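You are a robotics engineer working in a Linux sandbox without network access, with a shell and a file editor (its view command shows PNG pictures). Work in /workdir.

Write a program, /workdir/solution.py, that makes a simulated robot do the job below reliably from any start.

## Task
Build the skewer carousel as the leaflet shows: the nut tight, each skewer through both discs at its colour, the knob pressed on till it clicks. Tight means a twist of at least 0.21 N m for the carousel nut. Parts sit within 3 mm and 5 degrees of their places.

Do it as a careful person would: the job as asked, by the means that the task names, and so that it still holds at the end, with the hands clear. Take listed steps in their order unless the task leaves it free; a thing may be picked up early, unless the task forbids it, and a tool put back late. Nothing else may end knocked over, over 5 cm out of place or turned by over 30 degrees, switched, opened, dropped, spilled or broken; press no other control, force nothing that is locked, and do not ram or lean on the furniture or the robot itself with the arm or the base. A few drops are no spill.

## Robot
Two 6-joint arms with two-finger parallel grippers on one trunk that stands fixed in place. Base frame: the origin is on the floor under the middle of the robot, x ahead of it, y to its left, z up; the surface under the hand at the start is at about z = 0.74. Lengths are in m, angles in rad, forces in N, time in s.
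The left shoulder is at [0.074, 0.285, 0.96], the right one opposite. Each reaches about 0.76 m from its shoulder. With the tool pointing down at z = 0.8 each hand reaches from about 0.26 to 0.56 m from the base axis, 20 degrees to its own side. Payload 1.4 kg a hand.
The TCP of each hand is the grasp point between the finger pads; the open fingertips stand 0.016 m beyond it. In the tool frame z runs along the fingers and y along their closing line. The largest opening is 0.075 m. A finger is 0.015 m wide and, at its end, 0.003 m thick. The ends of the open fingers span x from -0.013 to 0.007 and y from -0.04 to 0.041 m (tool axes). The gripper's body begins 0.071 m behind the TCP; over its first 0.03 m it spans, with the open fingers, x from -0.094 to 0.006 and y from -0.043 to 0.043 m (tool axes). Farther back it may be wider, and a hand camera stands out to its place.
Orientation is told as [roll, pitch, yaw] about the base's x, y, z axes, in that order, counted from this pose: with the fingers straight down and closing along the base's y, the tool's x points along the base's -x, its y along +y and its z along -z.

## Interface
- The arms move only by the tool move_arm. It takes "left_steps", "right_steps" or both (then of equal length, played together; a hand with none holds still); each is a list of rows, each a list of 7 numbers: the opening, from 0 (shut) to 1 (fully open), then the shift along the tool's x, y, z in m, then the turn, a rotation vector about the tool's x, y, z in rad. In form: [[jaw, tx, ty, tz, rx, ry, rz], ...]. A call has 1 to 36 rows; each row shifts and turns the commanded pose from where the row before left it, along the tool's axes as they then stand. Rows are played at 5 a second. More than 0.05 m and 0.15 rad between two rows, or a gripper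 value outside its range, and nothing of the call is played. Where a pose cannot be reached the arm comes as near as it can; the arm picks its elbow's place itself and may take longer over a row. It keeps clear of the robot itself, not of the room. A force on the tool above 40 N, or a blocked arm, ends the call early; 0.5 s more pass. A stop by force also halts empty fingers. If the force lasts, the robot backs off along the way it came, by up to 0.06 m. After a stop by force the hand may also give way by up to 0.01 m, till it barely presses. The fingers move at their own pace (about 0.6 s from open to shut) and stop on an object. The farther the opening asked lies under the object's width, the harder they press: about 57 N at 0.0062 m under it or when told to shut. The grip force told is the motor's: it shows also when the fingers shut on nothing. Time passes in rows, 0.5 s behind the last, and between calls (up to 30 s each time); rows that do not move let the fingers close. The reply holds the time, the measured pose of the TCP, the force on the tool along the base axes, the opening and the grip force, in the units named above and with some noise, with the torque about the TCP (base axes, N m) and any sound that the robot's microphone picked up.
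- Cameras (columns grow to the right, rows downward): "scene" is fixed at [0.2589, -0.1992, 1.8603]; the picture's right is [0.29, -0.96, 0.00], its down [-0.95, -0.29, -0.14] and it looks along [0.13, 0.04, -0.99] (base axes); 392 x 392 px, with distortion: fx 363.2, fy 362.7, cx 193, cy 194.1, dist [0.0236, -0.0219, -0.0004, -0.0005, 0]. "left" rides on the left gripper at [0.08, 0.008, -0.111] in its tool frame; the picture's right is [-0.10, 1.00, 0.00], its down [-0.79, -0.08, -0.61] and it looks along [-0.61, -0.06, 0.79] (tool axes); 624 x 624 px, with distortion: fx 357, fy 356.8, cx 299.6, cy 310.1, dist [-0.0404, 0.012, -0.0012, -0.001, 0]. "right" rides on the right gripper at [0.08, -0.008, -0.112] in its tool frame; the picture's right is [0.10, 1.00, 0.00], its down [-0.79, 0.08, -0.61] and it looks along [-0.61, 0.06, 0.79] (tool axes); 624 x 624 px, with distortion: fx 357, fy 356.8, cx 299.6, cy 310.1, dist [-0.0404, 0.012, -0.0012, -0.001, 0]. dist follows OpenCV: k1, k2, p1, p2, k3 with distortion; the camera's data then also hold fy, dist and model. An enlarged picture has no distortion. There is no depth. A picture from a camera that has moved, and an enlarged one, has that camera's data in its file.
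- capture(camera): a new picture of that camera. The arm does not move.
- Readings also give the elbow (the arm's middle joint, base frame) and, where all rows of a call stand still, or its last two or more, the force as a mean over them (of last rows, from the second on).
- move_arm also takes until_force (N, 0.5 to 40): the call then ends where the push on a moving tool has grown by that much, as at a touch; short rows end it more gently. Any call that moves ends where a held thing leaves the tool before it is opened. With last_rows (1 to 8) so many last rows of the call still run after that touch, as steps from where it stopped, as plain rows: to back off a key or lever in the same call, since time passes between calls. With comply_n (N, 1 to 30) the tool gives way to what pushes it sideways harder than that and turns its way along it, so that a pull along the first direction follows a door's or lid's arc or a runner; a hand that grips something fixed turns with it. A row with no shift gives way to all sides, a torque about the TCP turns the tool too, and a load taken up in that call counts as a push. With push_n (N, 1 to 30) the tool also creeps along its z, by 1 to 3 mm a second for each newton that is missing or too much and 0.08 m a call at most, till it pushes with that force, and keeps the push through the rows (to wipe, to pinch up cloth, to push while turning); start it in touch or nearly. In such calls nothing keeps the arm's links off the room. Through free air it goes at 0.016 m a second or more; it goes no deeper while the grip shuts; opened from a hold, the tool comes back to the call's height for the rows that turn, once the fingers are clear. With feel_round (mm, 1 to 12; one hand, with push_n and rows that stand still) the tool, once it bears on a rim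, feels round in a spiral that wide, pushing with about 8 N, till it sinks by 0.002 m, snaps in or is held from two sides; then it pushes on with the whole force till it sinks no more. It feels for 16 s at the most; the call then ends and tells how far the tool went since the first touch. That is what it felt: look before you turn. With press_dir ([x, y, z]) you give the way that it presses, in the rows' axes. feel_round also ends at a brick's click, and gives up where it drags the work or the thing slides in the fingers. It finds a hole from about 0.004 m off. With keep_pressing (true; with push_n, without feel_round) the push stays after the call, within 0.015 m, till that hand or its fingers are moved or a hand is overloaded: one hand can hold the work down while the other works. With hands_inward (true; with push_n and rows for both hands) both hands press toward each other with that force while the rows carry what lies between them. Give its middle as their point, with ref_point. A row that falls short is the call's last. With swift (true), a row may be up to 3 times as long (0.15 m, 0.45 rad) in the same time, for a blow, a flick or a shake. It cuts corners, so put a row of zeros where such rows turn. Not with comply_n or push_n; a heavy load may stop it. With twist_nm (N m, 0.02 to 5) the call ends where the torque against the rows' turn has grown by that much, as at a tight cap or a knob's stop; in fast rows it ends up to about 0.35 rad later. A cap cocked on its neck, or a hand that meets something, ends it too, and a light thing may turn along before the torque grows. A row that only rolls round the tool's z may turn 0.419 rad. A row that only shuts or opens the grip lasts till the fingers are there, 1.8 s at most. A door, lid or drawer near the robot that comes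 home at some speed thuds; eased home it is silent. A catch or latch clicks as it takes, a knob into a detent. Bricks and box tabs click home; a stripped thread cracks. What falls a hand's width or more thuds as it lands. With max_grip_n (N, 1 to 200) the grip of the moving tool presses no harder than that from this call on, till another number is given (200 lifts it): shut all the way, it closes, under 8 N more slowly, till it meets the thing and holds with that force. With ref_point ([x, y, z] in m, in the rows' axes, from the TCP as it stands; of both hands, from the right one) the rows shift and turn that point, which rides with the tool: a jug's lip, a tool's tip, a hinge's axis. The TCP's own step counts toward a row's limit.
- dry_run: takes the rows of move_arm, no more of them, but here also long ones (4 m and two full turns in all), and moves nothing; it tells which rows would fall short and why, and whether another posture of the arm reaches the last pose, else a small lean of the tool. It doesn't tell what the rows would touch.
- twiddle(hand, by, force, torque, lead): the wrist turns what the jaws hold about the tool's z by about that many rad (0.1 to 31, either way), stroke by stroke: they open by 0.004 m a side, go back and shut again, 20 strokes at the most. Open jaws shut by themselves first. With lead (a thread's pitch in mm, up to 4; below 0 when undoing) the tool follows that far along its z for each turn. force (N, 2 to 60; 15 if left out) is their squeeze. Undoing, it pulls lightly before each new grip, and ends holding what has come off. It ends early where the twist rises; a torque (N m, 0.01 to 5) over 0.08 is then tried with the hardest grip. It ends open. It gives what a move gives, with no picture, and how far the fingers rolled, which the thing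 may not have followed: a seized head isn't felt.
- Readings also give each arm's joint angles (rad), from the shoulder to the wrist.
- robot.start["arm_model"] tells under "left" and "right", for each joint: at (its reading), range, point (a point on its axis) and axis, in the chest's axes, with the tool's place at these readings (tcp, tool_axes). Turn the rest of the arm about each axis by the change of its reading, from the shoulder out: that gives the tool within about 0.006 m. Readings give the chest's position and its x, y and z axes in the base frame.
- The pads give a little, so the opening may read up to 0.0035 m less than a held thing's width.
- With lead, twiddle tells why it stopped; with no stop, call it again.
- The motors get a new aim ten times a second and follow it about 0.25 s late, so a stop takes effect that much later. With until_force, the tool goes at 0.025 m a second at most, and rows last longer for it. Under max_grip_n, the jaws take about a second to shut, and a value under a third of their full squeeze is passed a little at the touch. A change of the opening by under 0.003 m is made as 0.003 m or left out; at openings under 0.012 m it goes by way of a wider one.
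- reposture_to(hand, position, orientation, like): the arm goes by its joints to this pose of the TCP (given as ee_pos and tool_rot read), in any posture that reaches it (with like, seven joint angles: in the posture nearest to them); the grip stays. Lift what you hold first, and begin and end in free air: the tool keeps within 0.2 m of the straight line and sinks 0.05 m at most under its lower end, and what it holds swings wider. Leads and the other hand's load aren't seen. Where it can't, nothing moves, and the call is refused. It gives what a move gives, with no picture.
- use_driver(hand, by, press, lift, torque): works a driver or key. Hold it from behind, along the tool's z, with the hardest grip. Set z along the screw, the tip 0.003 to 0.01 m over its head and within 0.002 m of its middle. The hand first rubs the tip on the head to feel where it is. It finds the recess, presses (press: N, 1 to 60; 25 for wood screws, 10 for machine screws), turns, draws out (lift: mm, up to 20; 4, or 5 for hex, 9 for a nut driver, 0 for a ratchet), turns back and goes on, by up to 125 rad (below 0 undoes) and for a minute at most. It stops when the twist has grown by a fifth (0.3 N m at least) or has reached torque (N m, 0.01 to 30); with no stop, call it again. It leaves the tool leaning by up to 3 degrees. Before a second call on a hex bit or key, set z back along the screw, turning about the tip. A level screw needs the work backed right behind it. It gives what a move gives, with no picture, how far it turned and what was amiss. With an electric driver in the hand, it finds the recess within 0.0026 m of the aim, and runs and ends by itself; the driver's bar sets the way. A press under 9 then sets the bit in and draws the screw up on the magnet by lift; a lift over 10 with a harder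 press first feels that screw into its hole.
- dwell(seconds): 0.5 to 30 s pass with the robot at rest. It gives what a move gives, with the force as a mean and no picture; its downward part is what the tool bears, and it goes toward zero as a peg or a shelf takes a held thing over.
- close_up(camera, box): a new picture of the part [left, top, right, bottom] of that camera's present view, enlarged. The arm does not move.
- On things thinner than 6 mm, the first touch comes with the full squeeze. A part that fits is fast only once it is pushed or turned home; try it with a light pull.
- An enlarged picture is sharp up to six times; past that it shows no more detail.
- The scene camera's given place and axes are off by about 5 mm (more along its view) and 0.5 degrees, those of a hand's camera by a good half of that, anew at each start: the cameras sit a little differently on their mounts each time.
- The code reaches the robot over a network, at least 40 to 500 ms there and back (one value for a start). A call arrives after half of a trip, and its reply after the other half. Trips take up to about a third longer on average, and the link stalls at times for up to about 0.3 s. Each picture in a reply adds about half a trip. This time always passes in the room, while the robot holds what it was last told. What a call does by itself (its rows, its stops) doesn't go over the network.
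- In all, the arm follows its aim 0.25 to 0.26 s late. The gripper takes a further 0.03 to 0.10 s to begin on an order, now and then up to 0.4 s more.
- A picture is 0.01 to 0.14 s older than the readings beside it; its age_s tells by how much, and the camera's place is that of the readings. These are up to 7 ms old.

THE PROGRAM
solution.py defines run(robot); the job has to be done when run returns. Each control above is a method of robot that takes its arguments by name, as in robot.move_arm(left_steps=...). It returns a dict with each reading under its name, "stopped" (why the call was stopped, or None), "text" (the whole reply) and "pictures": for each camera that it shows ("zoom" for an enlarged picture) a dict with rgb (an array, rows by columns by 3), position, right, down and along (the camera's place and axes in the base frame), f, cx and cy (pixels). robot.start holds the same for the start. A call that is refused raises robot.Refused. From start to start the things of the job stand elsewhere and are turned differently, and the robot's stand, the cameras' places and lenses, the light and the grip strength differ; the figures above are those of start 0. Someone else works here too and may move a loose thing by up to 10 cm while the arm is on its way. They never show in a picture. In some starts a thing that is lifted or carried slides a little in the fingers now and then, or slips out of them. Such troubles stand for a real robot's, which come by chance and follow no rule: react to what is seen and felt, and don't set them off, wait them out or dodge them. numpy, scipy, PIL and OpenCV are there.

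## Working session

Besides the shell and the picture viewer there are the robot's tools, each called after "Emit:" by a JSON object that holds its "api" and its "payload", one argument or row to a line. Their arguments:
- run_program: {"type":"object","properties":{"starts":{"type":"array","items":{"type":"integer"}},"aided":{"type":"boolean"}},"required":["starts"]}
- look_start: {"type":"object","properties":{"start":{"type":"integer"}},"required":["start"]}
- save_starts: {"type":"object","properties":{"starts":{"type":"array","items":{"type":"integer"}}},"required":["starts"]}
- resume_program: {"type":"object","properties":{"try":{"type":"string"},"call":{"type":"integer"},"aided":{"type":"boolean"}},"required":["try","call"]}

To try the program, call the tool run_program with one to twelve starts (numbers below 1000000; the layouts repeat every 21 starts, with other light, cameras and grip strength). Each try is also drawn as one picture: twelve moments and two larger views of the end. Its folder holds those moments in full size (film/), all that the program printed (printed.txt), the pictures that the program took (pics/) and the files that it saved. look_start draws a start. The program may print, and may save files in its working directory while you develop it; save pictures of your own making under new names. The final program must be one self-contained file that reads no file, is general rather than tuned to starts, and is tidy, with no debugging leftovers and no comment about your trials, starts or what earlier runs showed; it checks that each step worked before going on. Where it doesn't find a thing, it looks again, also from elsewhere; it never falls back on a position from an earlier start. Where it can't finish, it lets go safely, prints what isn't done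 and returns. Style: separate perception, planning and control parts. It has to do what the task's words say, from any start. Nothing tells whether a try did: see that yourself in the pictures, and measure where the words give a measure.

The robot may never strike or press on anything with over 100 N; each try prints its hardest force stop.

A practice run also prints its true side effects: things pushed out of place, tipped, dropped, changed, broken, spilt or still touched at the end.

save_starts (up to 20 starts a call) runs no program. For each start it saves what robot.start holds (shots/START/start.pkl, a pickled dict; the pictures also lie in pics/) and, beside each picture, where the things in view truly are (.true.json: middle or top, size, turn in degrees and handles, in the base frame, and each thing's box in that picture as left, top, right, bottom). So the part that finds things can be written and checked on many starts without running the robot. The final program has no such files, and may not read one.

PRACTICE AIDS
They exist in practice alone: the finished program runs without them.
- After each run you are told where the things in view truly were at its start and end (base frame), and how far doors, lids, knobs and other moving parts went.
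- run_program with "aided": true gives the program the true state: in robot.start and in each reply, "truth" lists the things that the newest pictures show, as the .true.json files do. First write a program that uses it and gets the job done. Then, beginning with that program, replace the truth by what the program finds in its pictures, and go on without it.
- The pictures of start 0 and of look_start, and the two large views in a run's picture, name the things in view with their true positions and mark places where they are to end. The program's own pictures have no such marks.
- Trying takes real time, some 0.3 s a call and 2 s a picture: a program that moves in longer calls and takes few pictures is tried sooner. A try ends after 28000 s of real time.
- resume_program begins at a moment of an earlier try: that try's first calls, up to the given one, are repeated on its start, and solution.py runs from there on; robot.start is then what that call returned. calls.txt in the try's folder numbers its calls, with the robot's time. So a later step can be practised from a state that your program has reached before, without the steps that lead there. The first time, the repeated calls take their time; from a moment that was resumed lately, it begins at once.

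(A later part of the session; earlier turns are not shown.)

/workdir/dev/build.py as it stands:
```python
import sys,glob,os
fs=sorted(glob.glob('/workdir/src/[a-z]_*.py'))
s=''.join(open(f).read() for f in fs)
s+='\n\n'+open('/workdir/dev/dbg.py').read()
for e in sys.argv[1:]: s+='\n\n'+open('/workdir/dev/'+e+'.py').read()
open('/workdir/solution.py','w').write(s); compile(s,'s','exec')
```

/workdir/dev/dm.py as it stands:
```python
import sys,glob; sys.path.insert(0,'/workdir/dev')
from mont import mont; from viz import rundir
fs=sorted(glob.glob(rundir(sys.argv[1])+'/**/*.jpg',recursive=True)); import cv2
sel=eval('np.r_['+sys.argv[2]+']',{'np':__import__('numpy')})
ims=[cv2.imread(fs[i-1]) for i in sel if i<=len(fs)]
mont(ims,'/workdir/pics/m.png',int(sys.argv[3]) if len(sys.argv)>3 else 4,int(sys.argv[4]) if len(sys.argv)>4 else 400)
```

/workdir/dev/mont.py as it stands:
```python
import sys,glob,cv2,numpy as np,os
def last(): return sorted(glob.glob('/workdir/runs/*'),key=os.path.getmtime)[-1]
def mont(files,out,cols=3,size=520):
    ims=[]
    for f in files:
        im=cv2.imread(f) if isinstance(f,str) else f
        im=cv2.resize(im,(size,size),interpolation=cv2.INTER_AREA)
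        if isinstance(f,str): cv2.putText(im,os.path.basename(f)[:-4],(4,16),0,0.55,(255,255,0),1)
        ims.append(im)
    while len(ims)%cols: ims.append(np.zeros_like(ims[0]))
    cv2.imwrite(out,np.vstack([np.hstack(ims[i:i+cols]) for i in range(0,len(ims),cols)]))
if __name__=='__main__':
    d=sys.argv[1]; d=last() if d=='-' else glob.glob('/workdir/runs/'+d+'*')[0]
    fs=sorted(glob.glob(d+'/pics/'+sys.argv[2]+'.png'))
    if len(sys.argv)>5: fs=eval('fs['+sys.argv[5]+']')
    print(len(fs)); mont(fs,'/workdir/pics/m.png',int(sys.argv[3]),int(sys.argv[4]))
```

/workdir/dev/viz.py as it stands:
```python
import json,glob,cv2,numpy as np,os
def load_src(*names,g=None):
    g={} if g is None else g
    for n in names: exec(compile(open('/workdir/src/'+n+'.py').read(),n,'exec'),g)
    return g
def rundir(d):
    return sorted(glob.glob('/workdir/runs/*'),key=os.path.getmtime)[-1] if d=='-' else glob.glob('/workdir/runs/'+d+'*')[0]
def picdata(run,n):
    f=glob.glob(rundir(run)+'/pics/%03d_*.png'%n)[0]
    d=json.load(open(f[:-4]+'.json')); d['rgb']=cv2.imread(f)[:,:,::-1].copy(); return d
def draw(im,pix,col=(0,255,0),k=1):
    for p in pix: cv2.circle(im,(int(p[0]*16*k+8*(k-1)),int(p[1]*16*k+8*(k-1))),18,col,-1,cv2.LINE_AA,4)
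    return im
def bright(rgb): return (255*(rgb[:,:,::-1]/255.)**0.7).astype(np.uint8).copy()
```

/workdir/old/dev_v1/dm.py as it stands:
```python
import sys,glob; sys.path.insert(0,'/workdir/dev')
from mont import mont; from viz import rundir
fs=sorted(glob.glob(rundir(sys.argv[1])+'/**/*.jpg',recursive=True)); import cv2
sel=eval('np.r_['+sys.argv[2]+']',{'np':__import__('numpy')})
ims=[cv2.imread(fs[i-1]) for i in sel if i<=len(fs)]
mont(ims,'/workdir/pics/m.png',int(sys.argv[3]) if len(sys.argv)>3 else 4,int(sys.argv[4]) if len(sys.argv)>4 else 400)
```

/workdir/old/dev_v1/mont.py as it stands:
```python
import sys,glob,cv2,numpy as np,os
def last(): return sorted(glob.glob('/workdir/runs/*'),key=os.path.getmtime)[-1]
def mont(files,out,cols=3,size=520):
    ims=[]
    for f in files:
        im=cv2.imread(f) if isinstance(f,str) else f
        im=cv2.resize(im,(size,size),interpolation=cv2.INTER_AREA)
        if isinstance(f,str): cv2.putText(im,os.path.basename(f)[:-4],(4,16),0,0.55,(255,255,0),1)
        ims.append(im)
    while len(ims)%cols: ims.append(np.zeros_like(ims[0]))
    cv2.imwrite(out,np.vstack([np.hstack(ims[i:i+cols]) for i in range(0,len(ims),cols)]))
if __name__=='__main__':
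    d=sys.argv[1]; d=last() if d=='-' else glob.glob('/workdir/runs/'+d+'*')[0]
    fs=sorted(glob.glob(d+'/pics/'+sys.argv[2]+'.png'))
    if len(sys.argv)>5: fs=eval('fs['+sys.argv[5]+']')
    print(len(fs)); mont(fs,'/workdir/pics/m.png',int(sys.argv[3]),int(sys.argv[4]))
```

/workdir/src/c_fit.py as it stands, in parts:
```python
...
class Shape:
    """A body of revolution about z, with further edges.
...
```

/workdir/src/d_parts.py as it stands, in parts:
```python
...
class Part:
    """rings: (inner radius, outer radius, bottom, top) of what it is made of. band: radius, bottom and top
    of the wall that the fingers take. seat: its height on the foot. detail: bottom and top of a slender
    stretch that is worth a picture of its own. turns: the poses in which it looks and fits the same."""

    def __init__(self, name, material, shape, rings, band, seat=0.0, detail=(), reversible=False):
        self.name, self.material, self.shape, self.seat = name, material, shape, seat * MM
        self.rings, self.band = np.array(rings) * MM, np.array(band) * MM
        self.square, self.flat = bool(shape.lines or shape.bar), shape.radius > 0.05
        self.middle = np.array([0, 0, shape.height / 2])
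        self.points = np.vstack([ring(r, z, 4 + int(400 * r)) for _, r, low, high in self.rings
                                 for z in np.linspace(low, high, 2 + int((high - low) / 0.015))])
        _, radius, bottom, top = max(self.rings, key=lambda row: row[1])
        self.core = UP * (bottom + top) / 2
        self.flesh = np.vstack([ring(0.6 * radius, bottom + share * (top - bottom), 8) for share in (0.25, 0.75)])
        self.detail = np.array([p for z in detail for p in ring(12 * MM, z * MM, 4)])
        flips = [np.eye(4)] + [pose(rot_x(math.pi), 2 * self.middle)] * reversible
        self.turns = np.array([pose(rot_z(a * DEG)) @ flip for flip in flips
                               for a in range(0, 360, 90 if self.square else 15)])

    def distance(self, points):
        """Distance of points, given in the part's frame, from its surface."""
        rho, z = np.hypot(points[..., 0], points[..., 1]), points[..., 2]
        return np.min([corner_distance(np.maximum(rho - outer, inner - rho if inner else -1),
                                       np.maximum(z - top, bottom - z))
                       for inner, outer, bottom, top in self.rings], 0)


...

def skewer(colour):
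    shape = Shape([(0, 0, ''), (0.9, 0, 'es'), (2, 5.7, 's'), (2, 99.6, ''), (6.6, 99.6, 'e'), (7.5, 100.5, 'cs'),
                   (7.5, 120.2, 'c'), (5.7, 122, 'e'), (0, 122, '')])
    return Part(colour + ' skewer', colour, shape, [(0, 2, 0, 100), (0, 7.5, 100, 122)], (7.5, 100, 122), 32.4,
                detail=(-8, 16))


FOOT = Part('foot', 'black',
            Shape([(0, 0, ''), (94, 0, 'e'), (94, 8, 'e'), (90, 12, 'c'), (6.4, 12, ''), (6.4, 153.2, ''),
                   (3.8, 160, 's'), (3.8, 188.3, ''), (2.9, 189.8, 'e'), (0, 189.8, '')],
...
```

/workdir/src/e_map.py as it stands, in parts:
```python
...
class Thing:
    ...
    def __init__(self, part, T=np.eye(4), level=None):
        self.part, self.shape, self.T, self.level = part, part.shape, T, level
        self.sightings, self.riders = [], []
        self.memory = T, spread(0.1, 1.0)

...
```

Emit:
{"api": "run_program", "payload": {
  "starts": [3,15],
  "aided": true
}}

```text
start 3: the program ran to its end; ended at 375 s after 127 calls; force stops 0; side effects: none; picture: runs/030_start3/film.png
truly, at the start (base frame, m): carousel foot middle [0.435, 0.004, 0.835], turned -85.0 degrees; drip pan middle [0.436, -0.227, 0.758], turned 117.0 degrees; short spacer middle [0.473, 0.334, 0.756], turned 177.0 degrees; silver skewer disc middle [0.543, 0.226, 0.758], turned -87.0 degrees; long spacer middle [0.597, 0.381, 0.778], turned 112.0 degrees; black skewer disc middle [0.352, 0.225, 0.758], turned -177.0 degrees; brass collar middle [0.372, 0.398, 0.755], turned -39.0 degrees; red skewer middle [0.344, -0.364, 0.809], turned -93.0 degrees; green skewer middle [0.416, -0.367, 0.809], turned -93.0 degrees; red skewer middle [0.38, -0.365, 0.809], turned -93.0 degrees;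 green skewer middle [0.524, -0.373, 0.809], turned -93.0 degrees; red skewer middle [0.452, -0.369, 0.809], turned -93.0 degrees; green skewer middle [0.56, -0.375, 0.809], turned -93.0 degrees; red skewer middle [0.488, -0.371, 0.809], turned -93.0 degrees; green skewer middle [0.596, -0.377, 0.809], turned -93.0 degrees; carousel nut middle [0.622, -0.215, 0.755], turned -1.0 degrees
truly, at the end (base frame, m): carousel foot middle [0.435, 0.004, 0.835], turned -85.0 degrees; drip pan middle [0.436, -0.227, 0.758], turned 117.0 degrees; short spacer middle [0.473, 0.334, 0.756], turned 177.0 degrees; silver skewer disc middle [0.543, 0.226, 0.758], turned -87.0 degrees; long spacer middle [0.597, 0.381, 0.778], turned 112.0 degrees; black skewer disc middle [0.352, 0.225, 0.758], turned -177.0 degrees; brass collar middle [0.372, 0.398, 0.755], turned -39.0 degrees; red skewer middle [0.344, -0.364, 0.809], turned -93.0 degrees; green skewer middle [0.416, -0.367, 0.809], turned -93.0 degrees; red skewer middle [0.38, -0.365, 0.809], turned -93.0 degrees; green skewer middle [0.524, -0.373, 0.809], turned -93.0 degrees; red skewer middle [0.452, -0.369, 0.809], turned -93.0 degrees; green skewer middle [0.56, -0.375, 0.809], turned -93.0 degrees; red skewer middle [0.488, -0.371, 0.809], turned -93.0 degrees; green skewer middle [0.596, -0.377, 0.809], turned -93.0 degrees; carousel nut middle [0.622, -0.215, 0.755], turned -1.0 degrees
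.1 -11.4  -1.5] yaw 3.1 true tilt 1
   pairs red skewer 1 0.59 0.49
   believe low 7 hue 1.00 apart 1.7 0.7
  [43 c96 r] found red skewer 0.59 tilt 1.7 err [ -5.1 -11.4  -1.5] yaw 3.1 true tilt 1
  [44 c96 r] found red skewer 0.48 tilt 1.3 err [ -5.3 -11.   -0.7] yaw 3.1 true tilt 1
  [45 c98 r] first green skewer 0.63 tilt 2.0 err [ -4.2 -13.1  -0.2] yaw 2.9 true tilt 1
   pairs green skewer 2 0.63 0.54
   believe low 8 hue 1.00 apart 2.3 0.7
  [46 c100 r] found green skewer 0.62 tilt 2.1 err [ -4.1 -13.1  -0.2] yaw 2.9 true tilt 1
  [47 c100 r] found green skewer 0.54 tilt 2.1 err [ -5.6 -12.8  -0.7] yaw 3.2 true tilt 1
  [48 c103 l] first long spacer 0.79 tilt 0.4 err [ 8.7 -8.3 -3. ] yaw -22.0 true tilt 0
   pairs long spacer 0 0.79 0.71
   believe low 5 hue 1.00 apart 0.8 0.1
  [49 c105 l] found long spacer 0.83 tilt 0.3 err [ 8.6 -8.2 -2.9] yaw -0.9 true tilt 0
  [50 c105 l] found long spacer 0.74 tilt 0.4 err [ 8.4 -8.8 -2. ] yaw -0.9 true tilt 0
  [51 c107 l] first short spacer 0.90 tilt 0.2 err [ 8.4 -6.5 -1.8] yaw 2.9 true tilt 0
   pairs short spacer 0 0.90 0.92 | short spacer 35 0.62 0.19 | short spacer 8 0.57 0.91 | knob 12 0.62 0.60 | knob 53 0.53 0.31 | knob 83 0.51 0.15
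   believe low 6 hue 1.00 apart 0.2 0.1
  [52 c109 l] found short spacer 0.87 tilt 0.1 err [ 8.3 -6.5 -1.6] yaw -1.3 true tilt 0
  [53 c109 l] found short spacer 0.85 tilt 0.4 err [ 8.3 -6.4 -1.7] yaw -1.1 true tilt 0
  [54 c113 r] first knob 0.52 tilt 176.1 at [ 671.4 -306.9  760.6]
   pairs knob 176 0.52 0.52 | knob 96 0.49 0.18 | knob 106 0.45 0.14
   believe low 8 hue 1.00 apart 9.6 3.4
  [55 c115 r] found knob 0.52 tilt 176.1 at [ 671.3 -306.8  760.7]
  [56 c115 r] found knob 0.51 tilt 176.8 at [ 670.8 -315.8  762.1]
  [57 c118 l] first brass collar 0.77 tilt 0.6 err [ 9.9 -4.6 -2.1] yaw 39.0 true tilt 0
   pairs brass collar 0 0.77 0.86 | brass collar 26 0.61 0.26 | brass collar 45 0.58 0.26
   believe low 6 hue 0.96 apart 1.1 0.3
  [58 c120 l] found brass collar 0.76 tilt 0.5 err [ 9.8 -4.6 -1.9] yaw -0.9 true tilt 0
  [59 c120 l] found brass collar 0.81 tilt 0.8 err [ 9.3 -3.8 -1.4] yaw -0.8 true tilt 0
  [60 c124 r] first nut 0.49 tilt 1.7 err [ -3.7 -13.2   4.8] yaw 0.9 true tilt 0
   pairs nut 1 0.49 0.46
   believe low 12 hue 0.91 apart 2.7 2.1
  [61 c126 r] found nut 0.50 tilt 1.7 err [ -3.6 -13.2   4.9] yaw 0.9 true tilt 0
  [62 c126 r] found nut 0.46 tilt 1.7 err [ -2.4 -14.9   4.4] yaw 0.5 true tilt 0
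CHECKPOINT survey call 127

start 15: the program ran to its end; ended at 636 s after 229 calls; force stops 0; side effects: none; picture: runs/030_start15/film.png
truly, at the start (base frame, m): carousel foot middle [0.423, 0.035, 0.835], turned -178.0 degrees; drip pan middle [0.41, -0.198, 0.758], turned 166.0 degrees; short spacer middle [0.451, 0.41, 0.756], turned -6.0 degrees; silver skewer disc middle [0.569, 0.256, 0.758], turned -107.0 degrees; long spacer middle [0.531, 0.442, 0.778], turned 125.0 degrees; black skewer disc middle [0.382, 0.259, 0.758], turned -89.0 degrees; brass collar middle [0.302, 0.444, 0.753], turned 167.0 degrees; red skewer middle [0.34, -0.329, 0.809], turned -90.0 degrees; green skewer middle [0.412, -0.329, 0.809], turned -90.0 degrees; red skewer middle [0.376, -0.329, 0.809], turned -90.0 degrees; green skewer middle [0.52, -0.329, 0.809], turned -90.0 degrees; red skewer middle [0.448, -0.329, 0.809], turned -90.0 degrees; green skewer middle [0.556, -0.329, 0.809], turned -90.0 degrees; red skewer middle [0.484, -0.329, 0.809], turned -90.0 degrees; green skewer middle [0.592, -0.329, 0.809], turned -90.0 degrees; carousel nut middle [0.558, -0.114, 0.755], turned -131.0 degrees
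truly, at the end (base frame, m): carousel foot middle [0.423, 0.035, 0.835], turned -178.0 degrees; drip pan middle [0.41, -0.198, 0.758], turned 166.0 degrees; short spacer middle [0.451, 0.41, 0.756], turned -6.0 degrees; silver skewer disc middle [0.569, 0.256, 0.758], turned -107.0 degrees; long spacer middle [0.531, 0.442, 0.778], turned 125.0 degrees; black skewer disc middle [0.382, 0.259, 0.758], turned -89.0 degrees; brass collar middle [0.302, 0.444, 0.753], turned 167.0 degrees; red skewer middle [0.34, -0.329, 0.809], turned -90.0 degrees; green skewer middle [0.412, -0.329, 0.809], turned -90.0 degrees; red skewer middle [0.376, -0.329, 0.809], turned -90.0 degrees; green skewer middle [0.52, -0.329, 0.809], turned -90.0 degrees; red skewer middle [0.448, -0.329, 0.809], turned -90.0 degrees; green skewer middle [0.556, -0.329, 0.809], turned -90.0 degrees; red skewer middle [0.484, -0.329, 0.809], turned -90.0 degrees; green skewer middle [0.592, -0.329, 0.809], turned -90.0 degrees; carousel nut middle [0.558, -0.114, 0.755], turned -131.0 degrees
[65 c135 l] found brass collar 0.81 tilt 19.8 err [-10.6   6.8  -0.6] yaw -1.0 true tilt 21
  [66 c155 l] first red skewer 0.19 tilt 2.2 err [-44.2 608.2  10.1] yaw 1.3 true tilt 1
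  [67 c158 r] first red skewer 0.34 tilt 1.0 err [12.4  5.9 -3.6] yaw 0.3 true tilt 1
  [68 c160 r] first red skewer 0.32 tilt 0.9 err [12.   4.6 -3.6] yaw 0.2 true tilt 1
  [69 c162 r] first red skewer 0.30 tilt 89.6 err [-11.2 -23.9 -56.2] yaw 2.9 true tilt 1
  [70 c164 r] first red skewer 0.15 tilt 1.3 err [ 4.  10.8 -6.1] yaw 0.7 true tilt 1
  [71 c166 r] first red skewer 0.09 tilt 88.2 err [ 94.9 -29.8 -54.4] yaw 3.2 true tilt 1
  [72 c168 r] first red skewer 0.13 tilt 3.6 err [ 1.8 15.7  7.9] yaw 0.9 true tilt 1
  [73 c170 r] first red skewer 0.11 tilt 95.5 err [128.2 -76.  -69. ] yaw 0.3 true tilt 1
  [74 c172 r] first green skewer 0.64 tilt 1.8 err [12.6  8.5 -1.6] yaw 0.4 true tilt 1
   pairs green skewer 1 0.64 0.61
   believe low 6 hue 1.00 apart 5.3 1.8
  [75 c176 r] first green skewer 0.34 tilt 0.6 err [11.7  6.4 -3.2] yaw 0.2 true tilt 1
  [76 c178 r] first green skewer 0.62 tilt 2.2 err [13.3  9.1 -0.3] yaw 0.6 true tilt 1
   pairs green skewer 2 0.62 0.63
   believe low 8 hue 1.00 apart 2.7 1.1
  [77 c182 r] first green skewer 0.11 tilt 92.5 err [138.  -14.  -56.9] yaw 2.6 true tilt 1
  [78 c202 r] first red skewer 0.38 tilt 0.2 err [12.1  4.9 -4.3] yaw 0.4 true tilt 1
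  [79 c205 l] first red skewer 0.10 tilt 3.5 err [-37.  572.3   3.4] yaw -1.3 true tilt 1
  [80 c208 r] first red skewer 0.32 tilt 0.9 err [12.4  4.9 -3.3] yaw 0.2 true tilt 1
  [81 c211 l] first red skewer 0.07 tilt 2.9 err [ -7.6 549.8  -5. ] yaw -1.1 true tilt 1
  [82 c213 l] first red skewer 0.19 tilt 1.5 err [ -3.8 623.    8.9] yaw -0.9 true tilt 1
  [83 c216 r] first red skewer 0.23 tilt 92.2 err [ -2.7  31.4 -52.8] yaw 2.3 true tilt 1
  [84 c218 r] first red skewer 0.34 tilt 94.1 err [ 11.1 -22.4 -54.7] yaw 3.7 true tilt 1
  [85 c220 r] first red skewer 0.17 tilt 87.8 err [ 42.1  32.7 -52.3] yaw -3.9 true tilt 1
  [86 c223 l] first green skewer 0.13 tilt 0.8 err [-91.9 552.4  -6. ] yaw -0.2 true tilt 1
  [87 c226 r] first green skewer 0.58 tilt 2.0 err [12.5  4.4 -2.6] yaw 0.2 true tilt 1
   pairs green skewer 1 0.58 0.56
   believe low 6 hue 1.00 apart 3.3 1.3
  [88 c228 r] found green skewer 0.58 tilt 2.0 err [12.5  4.4 -2.6] yaw 0.2 true tilt 1
  [89 c228 r] found green skewer 0.56 tilt 0.8 err [11.6  5.6 -0.7] yaw 0.4 true tilt 1
CHECKPOINT survey call 229
```

```bash
cd /workdir; cat runs/030*/summary.txt; grep -v -e 'pairs' runs/030_start15/printed.txt | sed -n 1,95p | cut -c1-95 | grep -v found; python3 dev/dm.py 030_start15 "0,0" >/dev/null 2>&1; python3 dev/dm.py 030_start3 "23,26,32,38,54,56,60,62" 4 450
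```

```text
missing ['red skewer', 'red skewer'] rounds 3 calls 229 t=621 real 379 | foot [3 5 0] y2 t0/0; drip pan [ 7  5 -3] y2 t1/0; silver d [-4 11 -2] y1 t0/0; black di [-4  6 -1] y1 t1/0; green sk [13 10 -1] y0 t2/1; red skew [12  7 -2] y-0 t2/1; green sk [12  8 -1] y0 t1/1; red skew [11  6 -2] y-0 t1/1; green sk [13  8 -1] y0 t2/1; long spa [-8 12 -2] y1 t1/0; short sp [-8 10 -2] y1 t1/0; knob at [ 637 -184  763] t54; nut [4 9 1] y0 t2/0; brass co [-10   7   0] y-1 t20/21; green sk [12  5 -2] y0 t2/1
missing [] rounds 1 calls 127 t=354 real 232 | foot [ 1 -9  0] y-1 t0/0; drip pan [ -4 -10  -1] y-0 t1/0; silver d [  5 -10  -2] y-1 t0/0; black di [ 5 -6  0] y-1 t0/0; red skew [-7 -9 -3] y0 t1/1; green sk [ -6 -10  -2] y0 t1/1; red skew [ -6 -10  -2] y0 t1/1; green sk [ -5 -13   0] y0 t1/1; red skew [-6 -8 -2] y0 t1/1; green sk [ -5 -12  -1] y0 t1/1; red skew [ -6 -11  -1] y0 t1/1; green sk [ -6 -13   0] y0 t2/1; long spa [ 8 -9 -2] y-1 t0/0; short sp [ 8 -7 -2] y-1 t0/0; knob at [ 673 -310  759] t177; brass co [ 9 -4 -1] y-1 t1/0; nut [ -3 -14   4] y0 t2/0
  [1 c23 l] first foot 0.77 tilt 1.2 err [ 8.4  0.8 -0.6] yaw -1.7 true tilt 0
   believe low 1 hue 1.00 apart 12.8 1.8
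  [4 c28 l] look foot 0.81 tilt 0.3 err [-5.4 -2.5  0.1] yaw 0.9 true tilt 0
  [5 c32 r] look foot 0.74 tilt 3.0 err [-6.5 -8.1 -9.4] yaw 1.5 true tilt 0
  [6 c34 r] look foot 0.79 tilt 0.8 err [2.1 1.9 0.1] yaw 0.9 true tilt 0
  [7 c36 r] look foot 0.77 tilt 0.4 err [ 3.8  6.8 -0.5] yaw 1.8 true tilt 0
  [8 c38 r] first drip pan 0.90 tilt 0.9 err [ 7.6  5.2 -1.1] yaw 14.2 true tilt 0
   believe low 5 hue 1.00 apart 1.1 0.1
  [11 c42 r] look drip pan 0.83 tilt 0.9 err [ 6.3  6.7 -2.1] yaw 2.2 true tilt 0
  [12 c45 l] first silver disc 0.84 tilt 0.5 err [-4.6 12.6 -2.6] yaw 16.9 true tilt 0
   believe low 5 hue 1.00 apart 1.9 0.2
  [15 c49 l] look silver disc 0.85 tilt 0.5 err [-4.1 12.9 -1.4] yaw 1.0 true tilt 0
  [16 c51 l] first black disc 0.86 tilt 0.5 err [-3.7  6.9 -0.6] yaw -0.5 true tilt 0
   believe low 6 hue 1.00 apart 2.1 0.5
  [19 c55 l] look black disc 0.89 tilt 0.5 err [-3.9  7.2 -0.7] yaw 0.9 true tilt 0
  [20 c58 r] first red skewer 0.40 tilt 0.4 err [13.9  7.5 -2.2] yaw 0.6 true tilt 1
  [21 c60 r] first red skewer 0.34 tilt 0.8 err [13.5  7.2 -1.7] yaw 0.9 true tilt 1
  [22 c62 r] first red skewer 0.34 tilt 0.6 err [13.2  5.9 -2.4] yaw 0.4 true tilt 1
  [23 c64 r] first red skewer 0.30 tilt 1.2 err [13.1  5.7 -2.6] yaw 0.4 true tilt 1
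  [24 c66 r] first green skewer 0.65 tilt 1.9 err [14.4  9.6 -1.1] yaw 0.5 true tilt 1
   believe low 7 hue 1.00 apart 2.5 0.7
  [27 c71 l] first red skewer 0.11 tilt 2.2 err [-32.  564.2   2.2] yaw 0.9 true tilt 1
  [28 c74 r] first red skewer 0.17 tilt 90.1 err [ 18.8 -21.2 -60.4] yaw 0.9 true tilt 1
  [29 c76 r] first red skewer 0.62 tilt 2.0 err [13.6  7.  -2.7] yaw -0.7 true tilt 1
   believe low 6 hue 1.00 apart 4.1 1.0
  [32 c80 r] first green skewer 0.33 tilt 0.5 err [12.5  7.2 -3.4] yaw 0.2 true tilt 1
  [33 c82 r] first green skewer 0.62 tilt 2.0 err [13.1  8.4 -1.1] yaw 0.0 true tilt 1
   believe low 8 hue 1.00 apart 2.5 1.5
  [36 c86 r] first red skewer 0.28 tilt 88.3 err [ 52.4 -38.5 -64.6] yaw 5.1 true tilt 1
  [37 c88 r] first red skewer 0.57 tilt 1.8 err [11.5  5.  -3.5] yaw -0.6 true tilt 1
   believe low 6 hue 1.00 apart 2.9 1.6
  [40 c92 r] first green skewer 0.65 tilt 2.1 err [13.9  8.5 -0.3] yaw 0.1 true tilt 1
   believe low 7 hue 1.00 apart 1.6 0.8
  [43 c97 l] first red skewer 0.05 tilt 1.5 err [-49.1 621.7   0.1] yaw 0.2 true tilt 1
  [44 c100 r] first red skewer 0.24 tilt 91.6 err [ -2.3  28.7 -61.8] yaw 2.5 true tilt 1
  [45 c102 r] first red skewer 0.25 tilt 94.3 err [ 38.   25.7 -65.2] yaw 0.9 true tilt 1
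  [46 c104 r] first red skewer 0.30 tilt 92.1 err [121.  -20.7 -49.5] yaw 1.1 true tilt 1
  [47 c106 r] first green skewer 0.33 tilt 87.3 err [ 35.8  77.6 -47.8] yaw 2.2 true tilt 1
  [48 c108 r] first green skewer 0.26 tilt 89.9 err [-15.8  34.2 -43.5] yaw 1.3 true tilt 1
  [49 c111 l] first green skewer 0.08 tilt 0.3 err [-115.6  647.5    0.7] yaw -0.7 true tilt 1
  [50 c113 l] first green skewer 0.07 tilt 1.3 err [-112.5  533.    -2.6] yaw -1.3 true tilt 1
  [51 c115 l] first long spacer 0.74 tilt 0.8 err [-8.6 11.8 -2.1] yaw -35.1 true tilt 0
   believe low 6 hue 1.00 apart 0.9 0.1
  [54 c119 l] first short spacer 0.89 tilt 0.7 err [-8.3 10.8 -1.9] yaw 6.2 true tilt 0
   believe low 6 hue 1.00 apart 0.8 0.2
  [57 c124 r] first knob 0.65 tilt 54.1 at [ 633.8 -178.1  768. ]
   believe low 14 hue 1.00 apart 12.2 0.8
  [60 c128 r] first nut 0.54 tilt 1.7 err [ 3.2 11.2  4.1] yaw 41.4 true tilt 0
   believe low 10 hue 0.94 apart 4.7 1.9
  [63 c133 l] first brass collar 0.86 tilt 19.6 err [-10.4   6.4  -0.8] yaw 13.2 true tilt 21
   believe low -0 hue 0.99 apart 0.6 0.3
  [66 c155 l] first red skewer 0.19 tilt 2.2 err [-44.2 608.2  10.1] yaw 1.3 true tilt 1
  [67 c158 r] first red skewer 0.34 tilt 1.0 err [12.4  5.9 -3.6] yaw 0.3 true tilt 1
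  [68 c160 r] first red skewer 0.32 tilt 0.9 err [12.   4.6 -3.6] yaw 0.2 true tilt 1
  [69 c162 r] first red skewer 0.30 tilt 89.6 err [-11.2 -23.9 -56.2] yaw 2.9 true tilt 1
  [70 c164 r] first red skewer 0.15 tilt 1.3 err [ 4.  10.8 -6.1] yaw 0.7 true tilt 1
  [71 c166 r] first red skewer 0.09 tilt 88.2 err [ 94.9 -29.8 -54.4] yaw 3.2 true tilt 1
  [72 c168 r] first red skewer 0.13 tilt 3.6 err [ 1.8 15.7  7.9] yaw 0.9 true tilt 1
  [73 c170 r] first red skewer 0.11 tilt 95.5 err [128.2 -76.  -69. ] yaw 0.3 true tilt 1
  [74 c172 r] first green skewer 0.64 tilt 1.8 err [12.6  8.5 -1.6] yaw 0.4 true tilt 1
   believe low 6 hue 1.00 apart 5.3 1.8
  [75 c176 r] first green skewer 0.34 tilt 0.6 err [11.7  6.4 -3.2] yaw 0.2 true tilt 1
  [76 c178 r] first green skewer 0.62 tilt 2.2 err [13.3  9.1 -0.3] yaw 0.6 true tilt 1
   believe low 8 hue 1.00 apart 2.7 1.1
  [77 c182 r] first green skewer 0.11 tilt 92.5 err [138.  -14.  -56.9] yaw 2.6 true tilt 1
  [78 c202 r] first red skewer 0.38 tilt 0.2 err [12.1  4.9 -4.3] yaw 0.4 true tilt 1
  [79 c205 l] first red skewer 0.10 tilt 3.5 err [-37.  572.3   3.4] yaw -1.3 true tilt 1
```

View /workdir/pics/m.png

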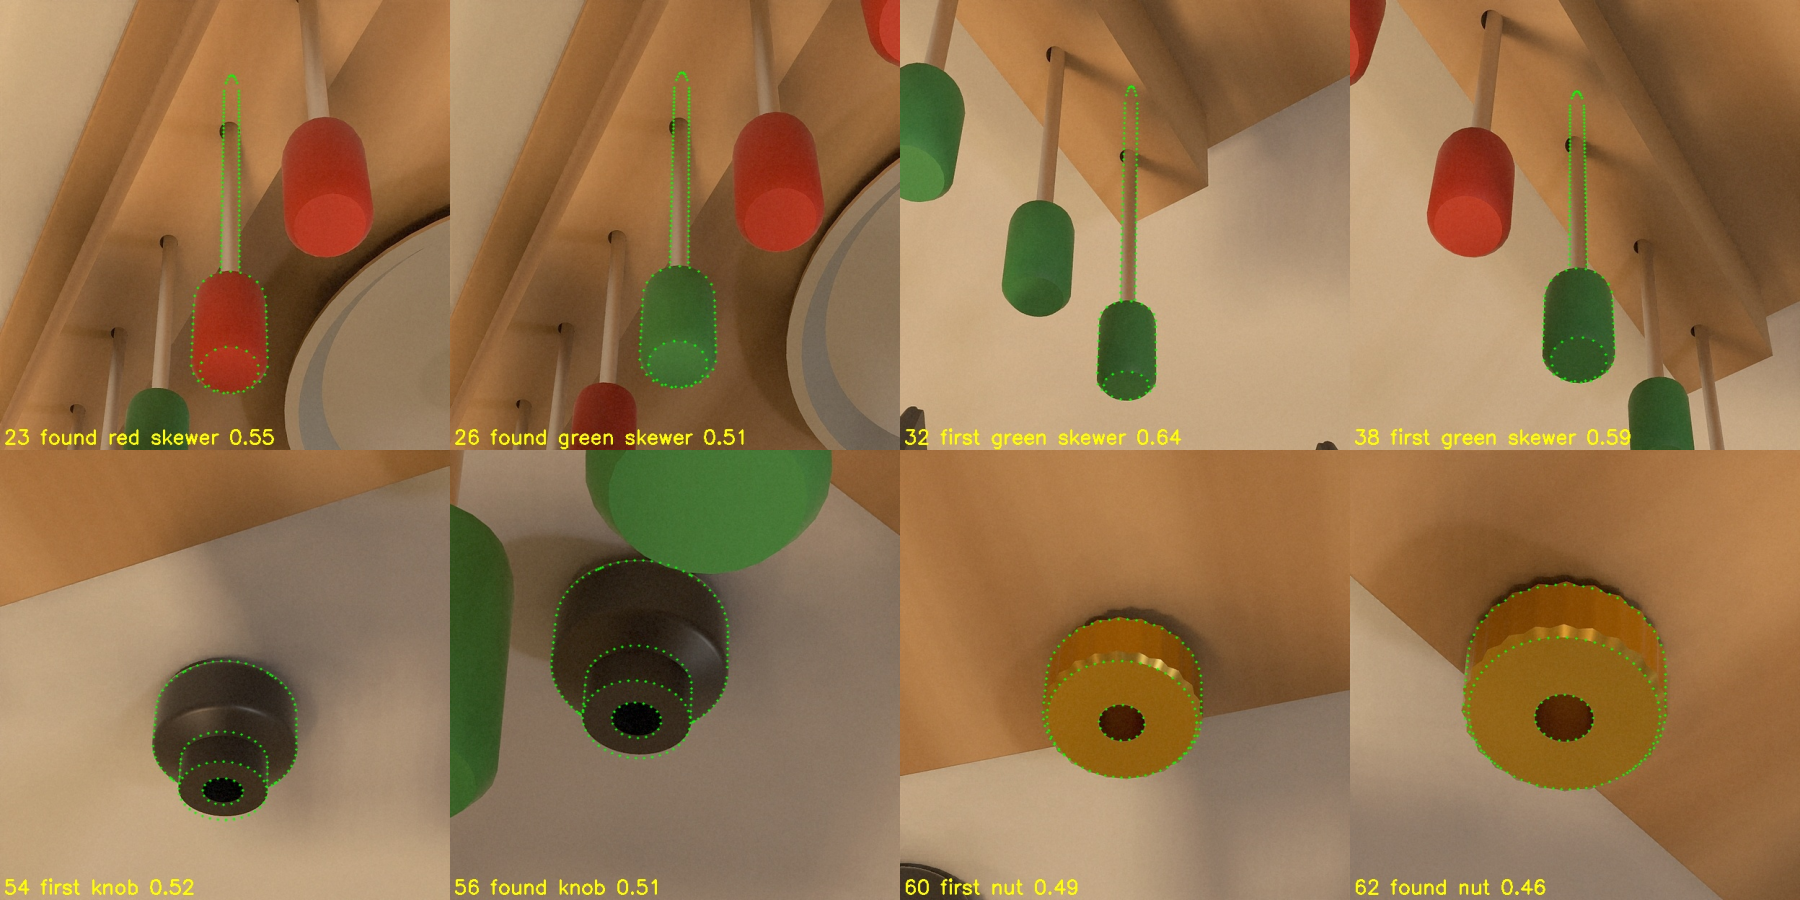

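```bash
cd /workdir; python3 - <<'E'
p='/workdir/src/d_parts.py'; s=open(p).read()
a=s.index("def skewer("); b=s.index("FOOT = Part(")
s=s[:a]+'''def skewer(colour):
    head = [(2, 99.6, ''), (6.6, 99.6, 'e'), (7.5, 100.5, 'cs'), (7.5, 120.2, 'c'), (5.7, 122, 'e'), (0, 122, '')]
    part = Part(colour + ' skewer', colour, Shape([(0, 0, ''), (0.9, 0, 'es'), (2, 5.7, 's')] + head),
                [(0, 2, 0, 100), (0, 7.5, 100, 122)], (7.5, 100, 122), 32.4, detail=(-8, 16))
    part.shown = Shape([(0, 0, ''), (2, 0, ''), (2, 75, 's')] + head)
    return part


'''+s[b:]
s=s.replace("        self.rings, self.band =","        self.shown = shape\n        self.rings, self.band =")
s=s.replace('''turns: the poses in which it looks and fits the same."""''','''turns: the poses in which it looks and fits the same.
    shown: as much of its shape as can be counted on to show where it stands."""''')
open(p,'w').write(s)
p='/workdir/src/e_map.py'; s=open(p).read()
s=s.replace("= part, part.shape, T, level","= part, part.shown, T, level")
open(p,'w').write(s)
E
python3 dev/build.py x5
cat > dev/crop.py <<'E'
import sys,pickle; sys.path.insert(0,'/workdir/dev')
from viz import *; from mont import mont
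ims=[]
for f in sorted(glob.glob('/workdir/runs/%s*/keep/examine*.pkl'%sys.argv[1])):
    name,hint,P=pickle.load(open(f,'rb'))
    if name==sys.argv[2]: ims+=[(255*(p['rgb'][:,:,::-1]/255.)**float(sys.argv[3])).astype(np.uint8) for p in P]
mont(eval('ims['+sys.argv[6]+']'),'/workdir/pics/m.png',int(sys.argv[4]),int(sys.argv[5]))
E
python3 dev/crop.py 030 knob 0.5 4 480 :; grep -h -A8 '"lifting knob"' -r shots/*/pics/*.true.json | tr -d ' \n' | head -c 600
```

```text
(no output)
```

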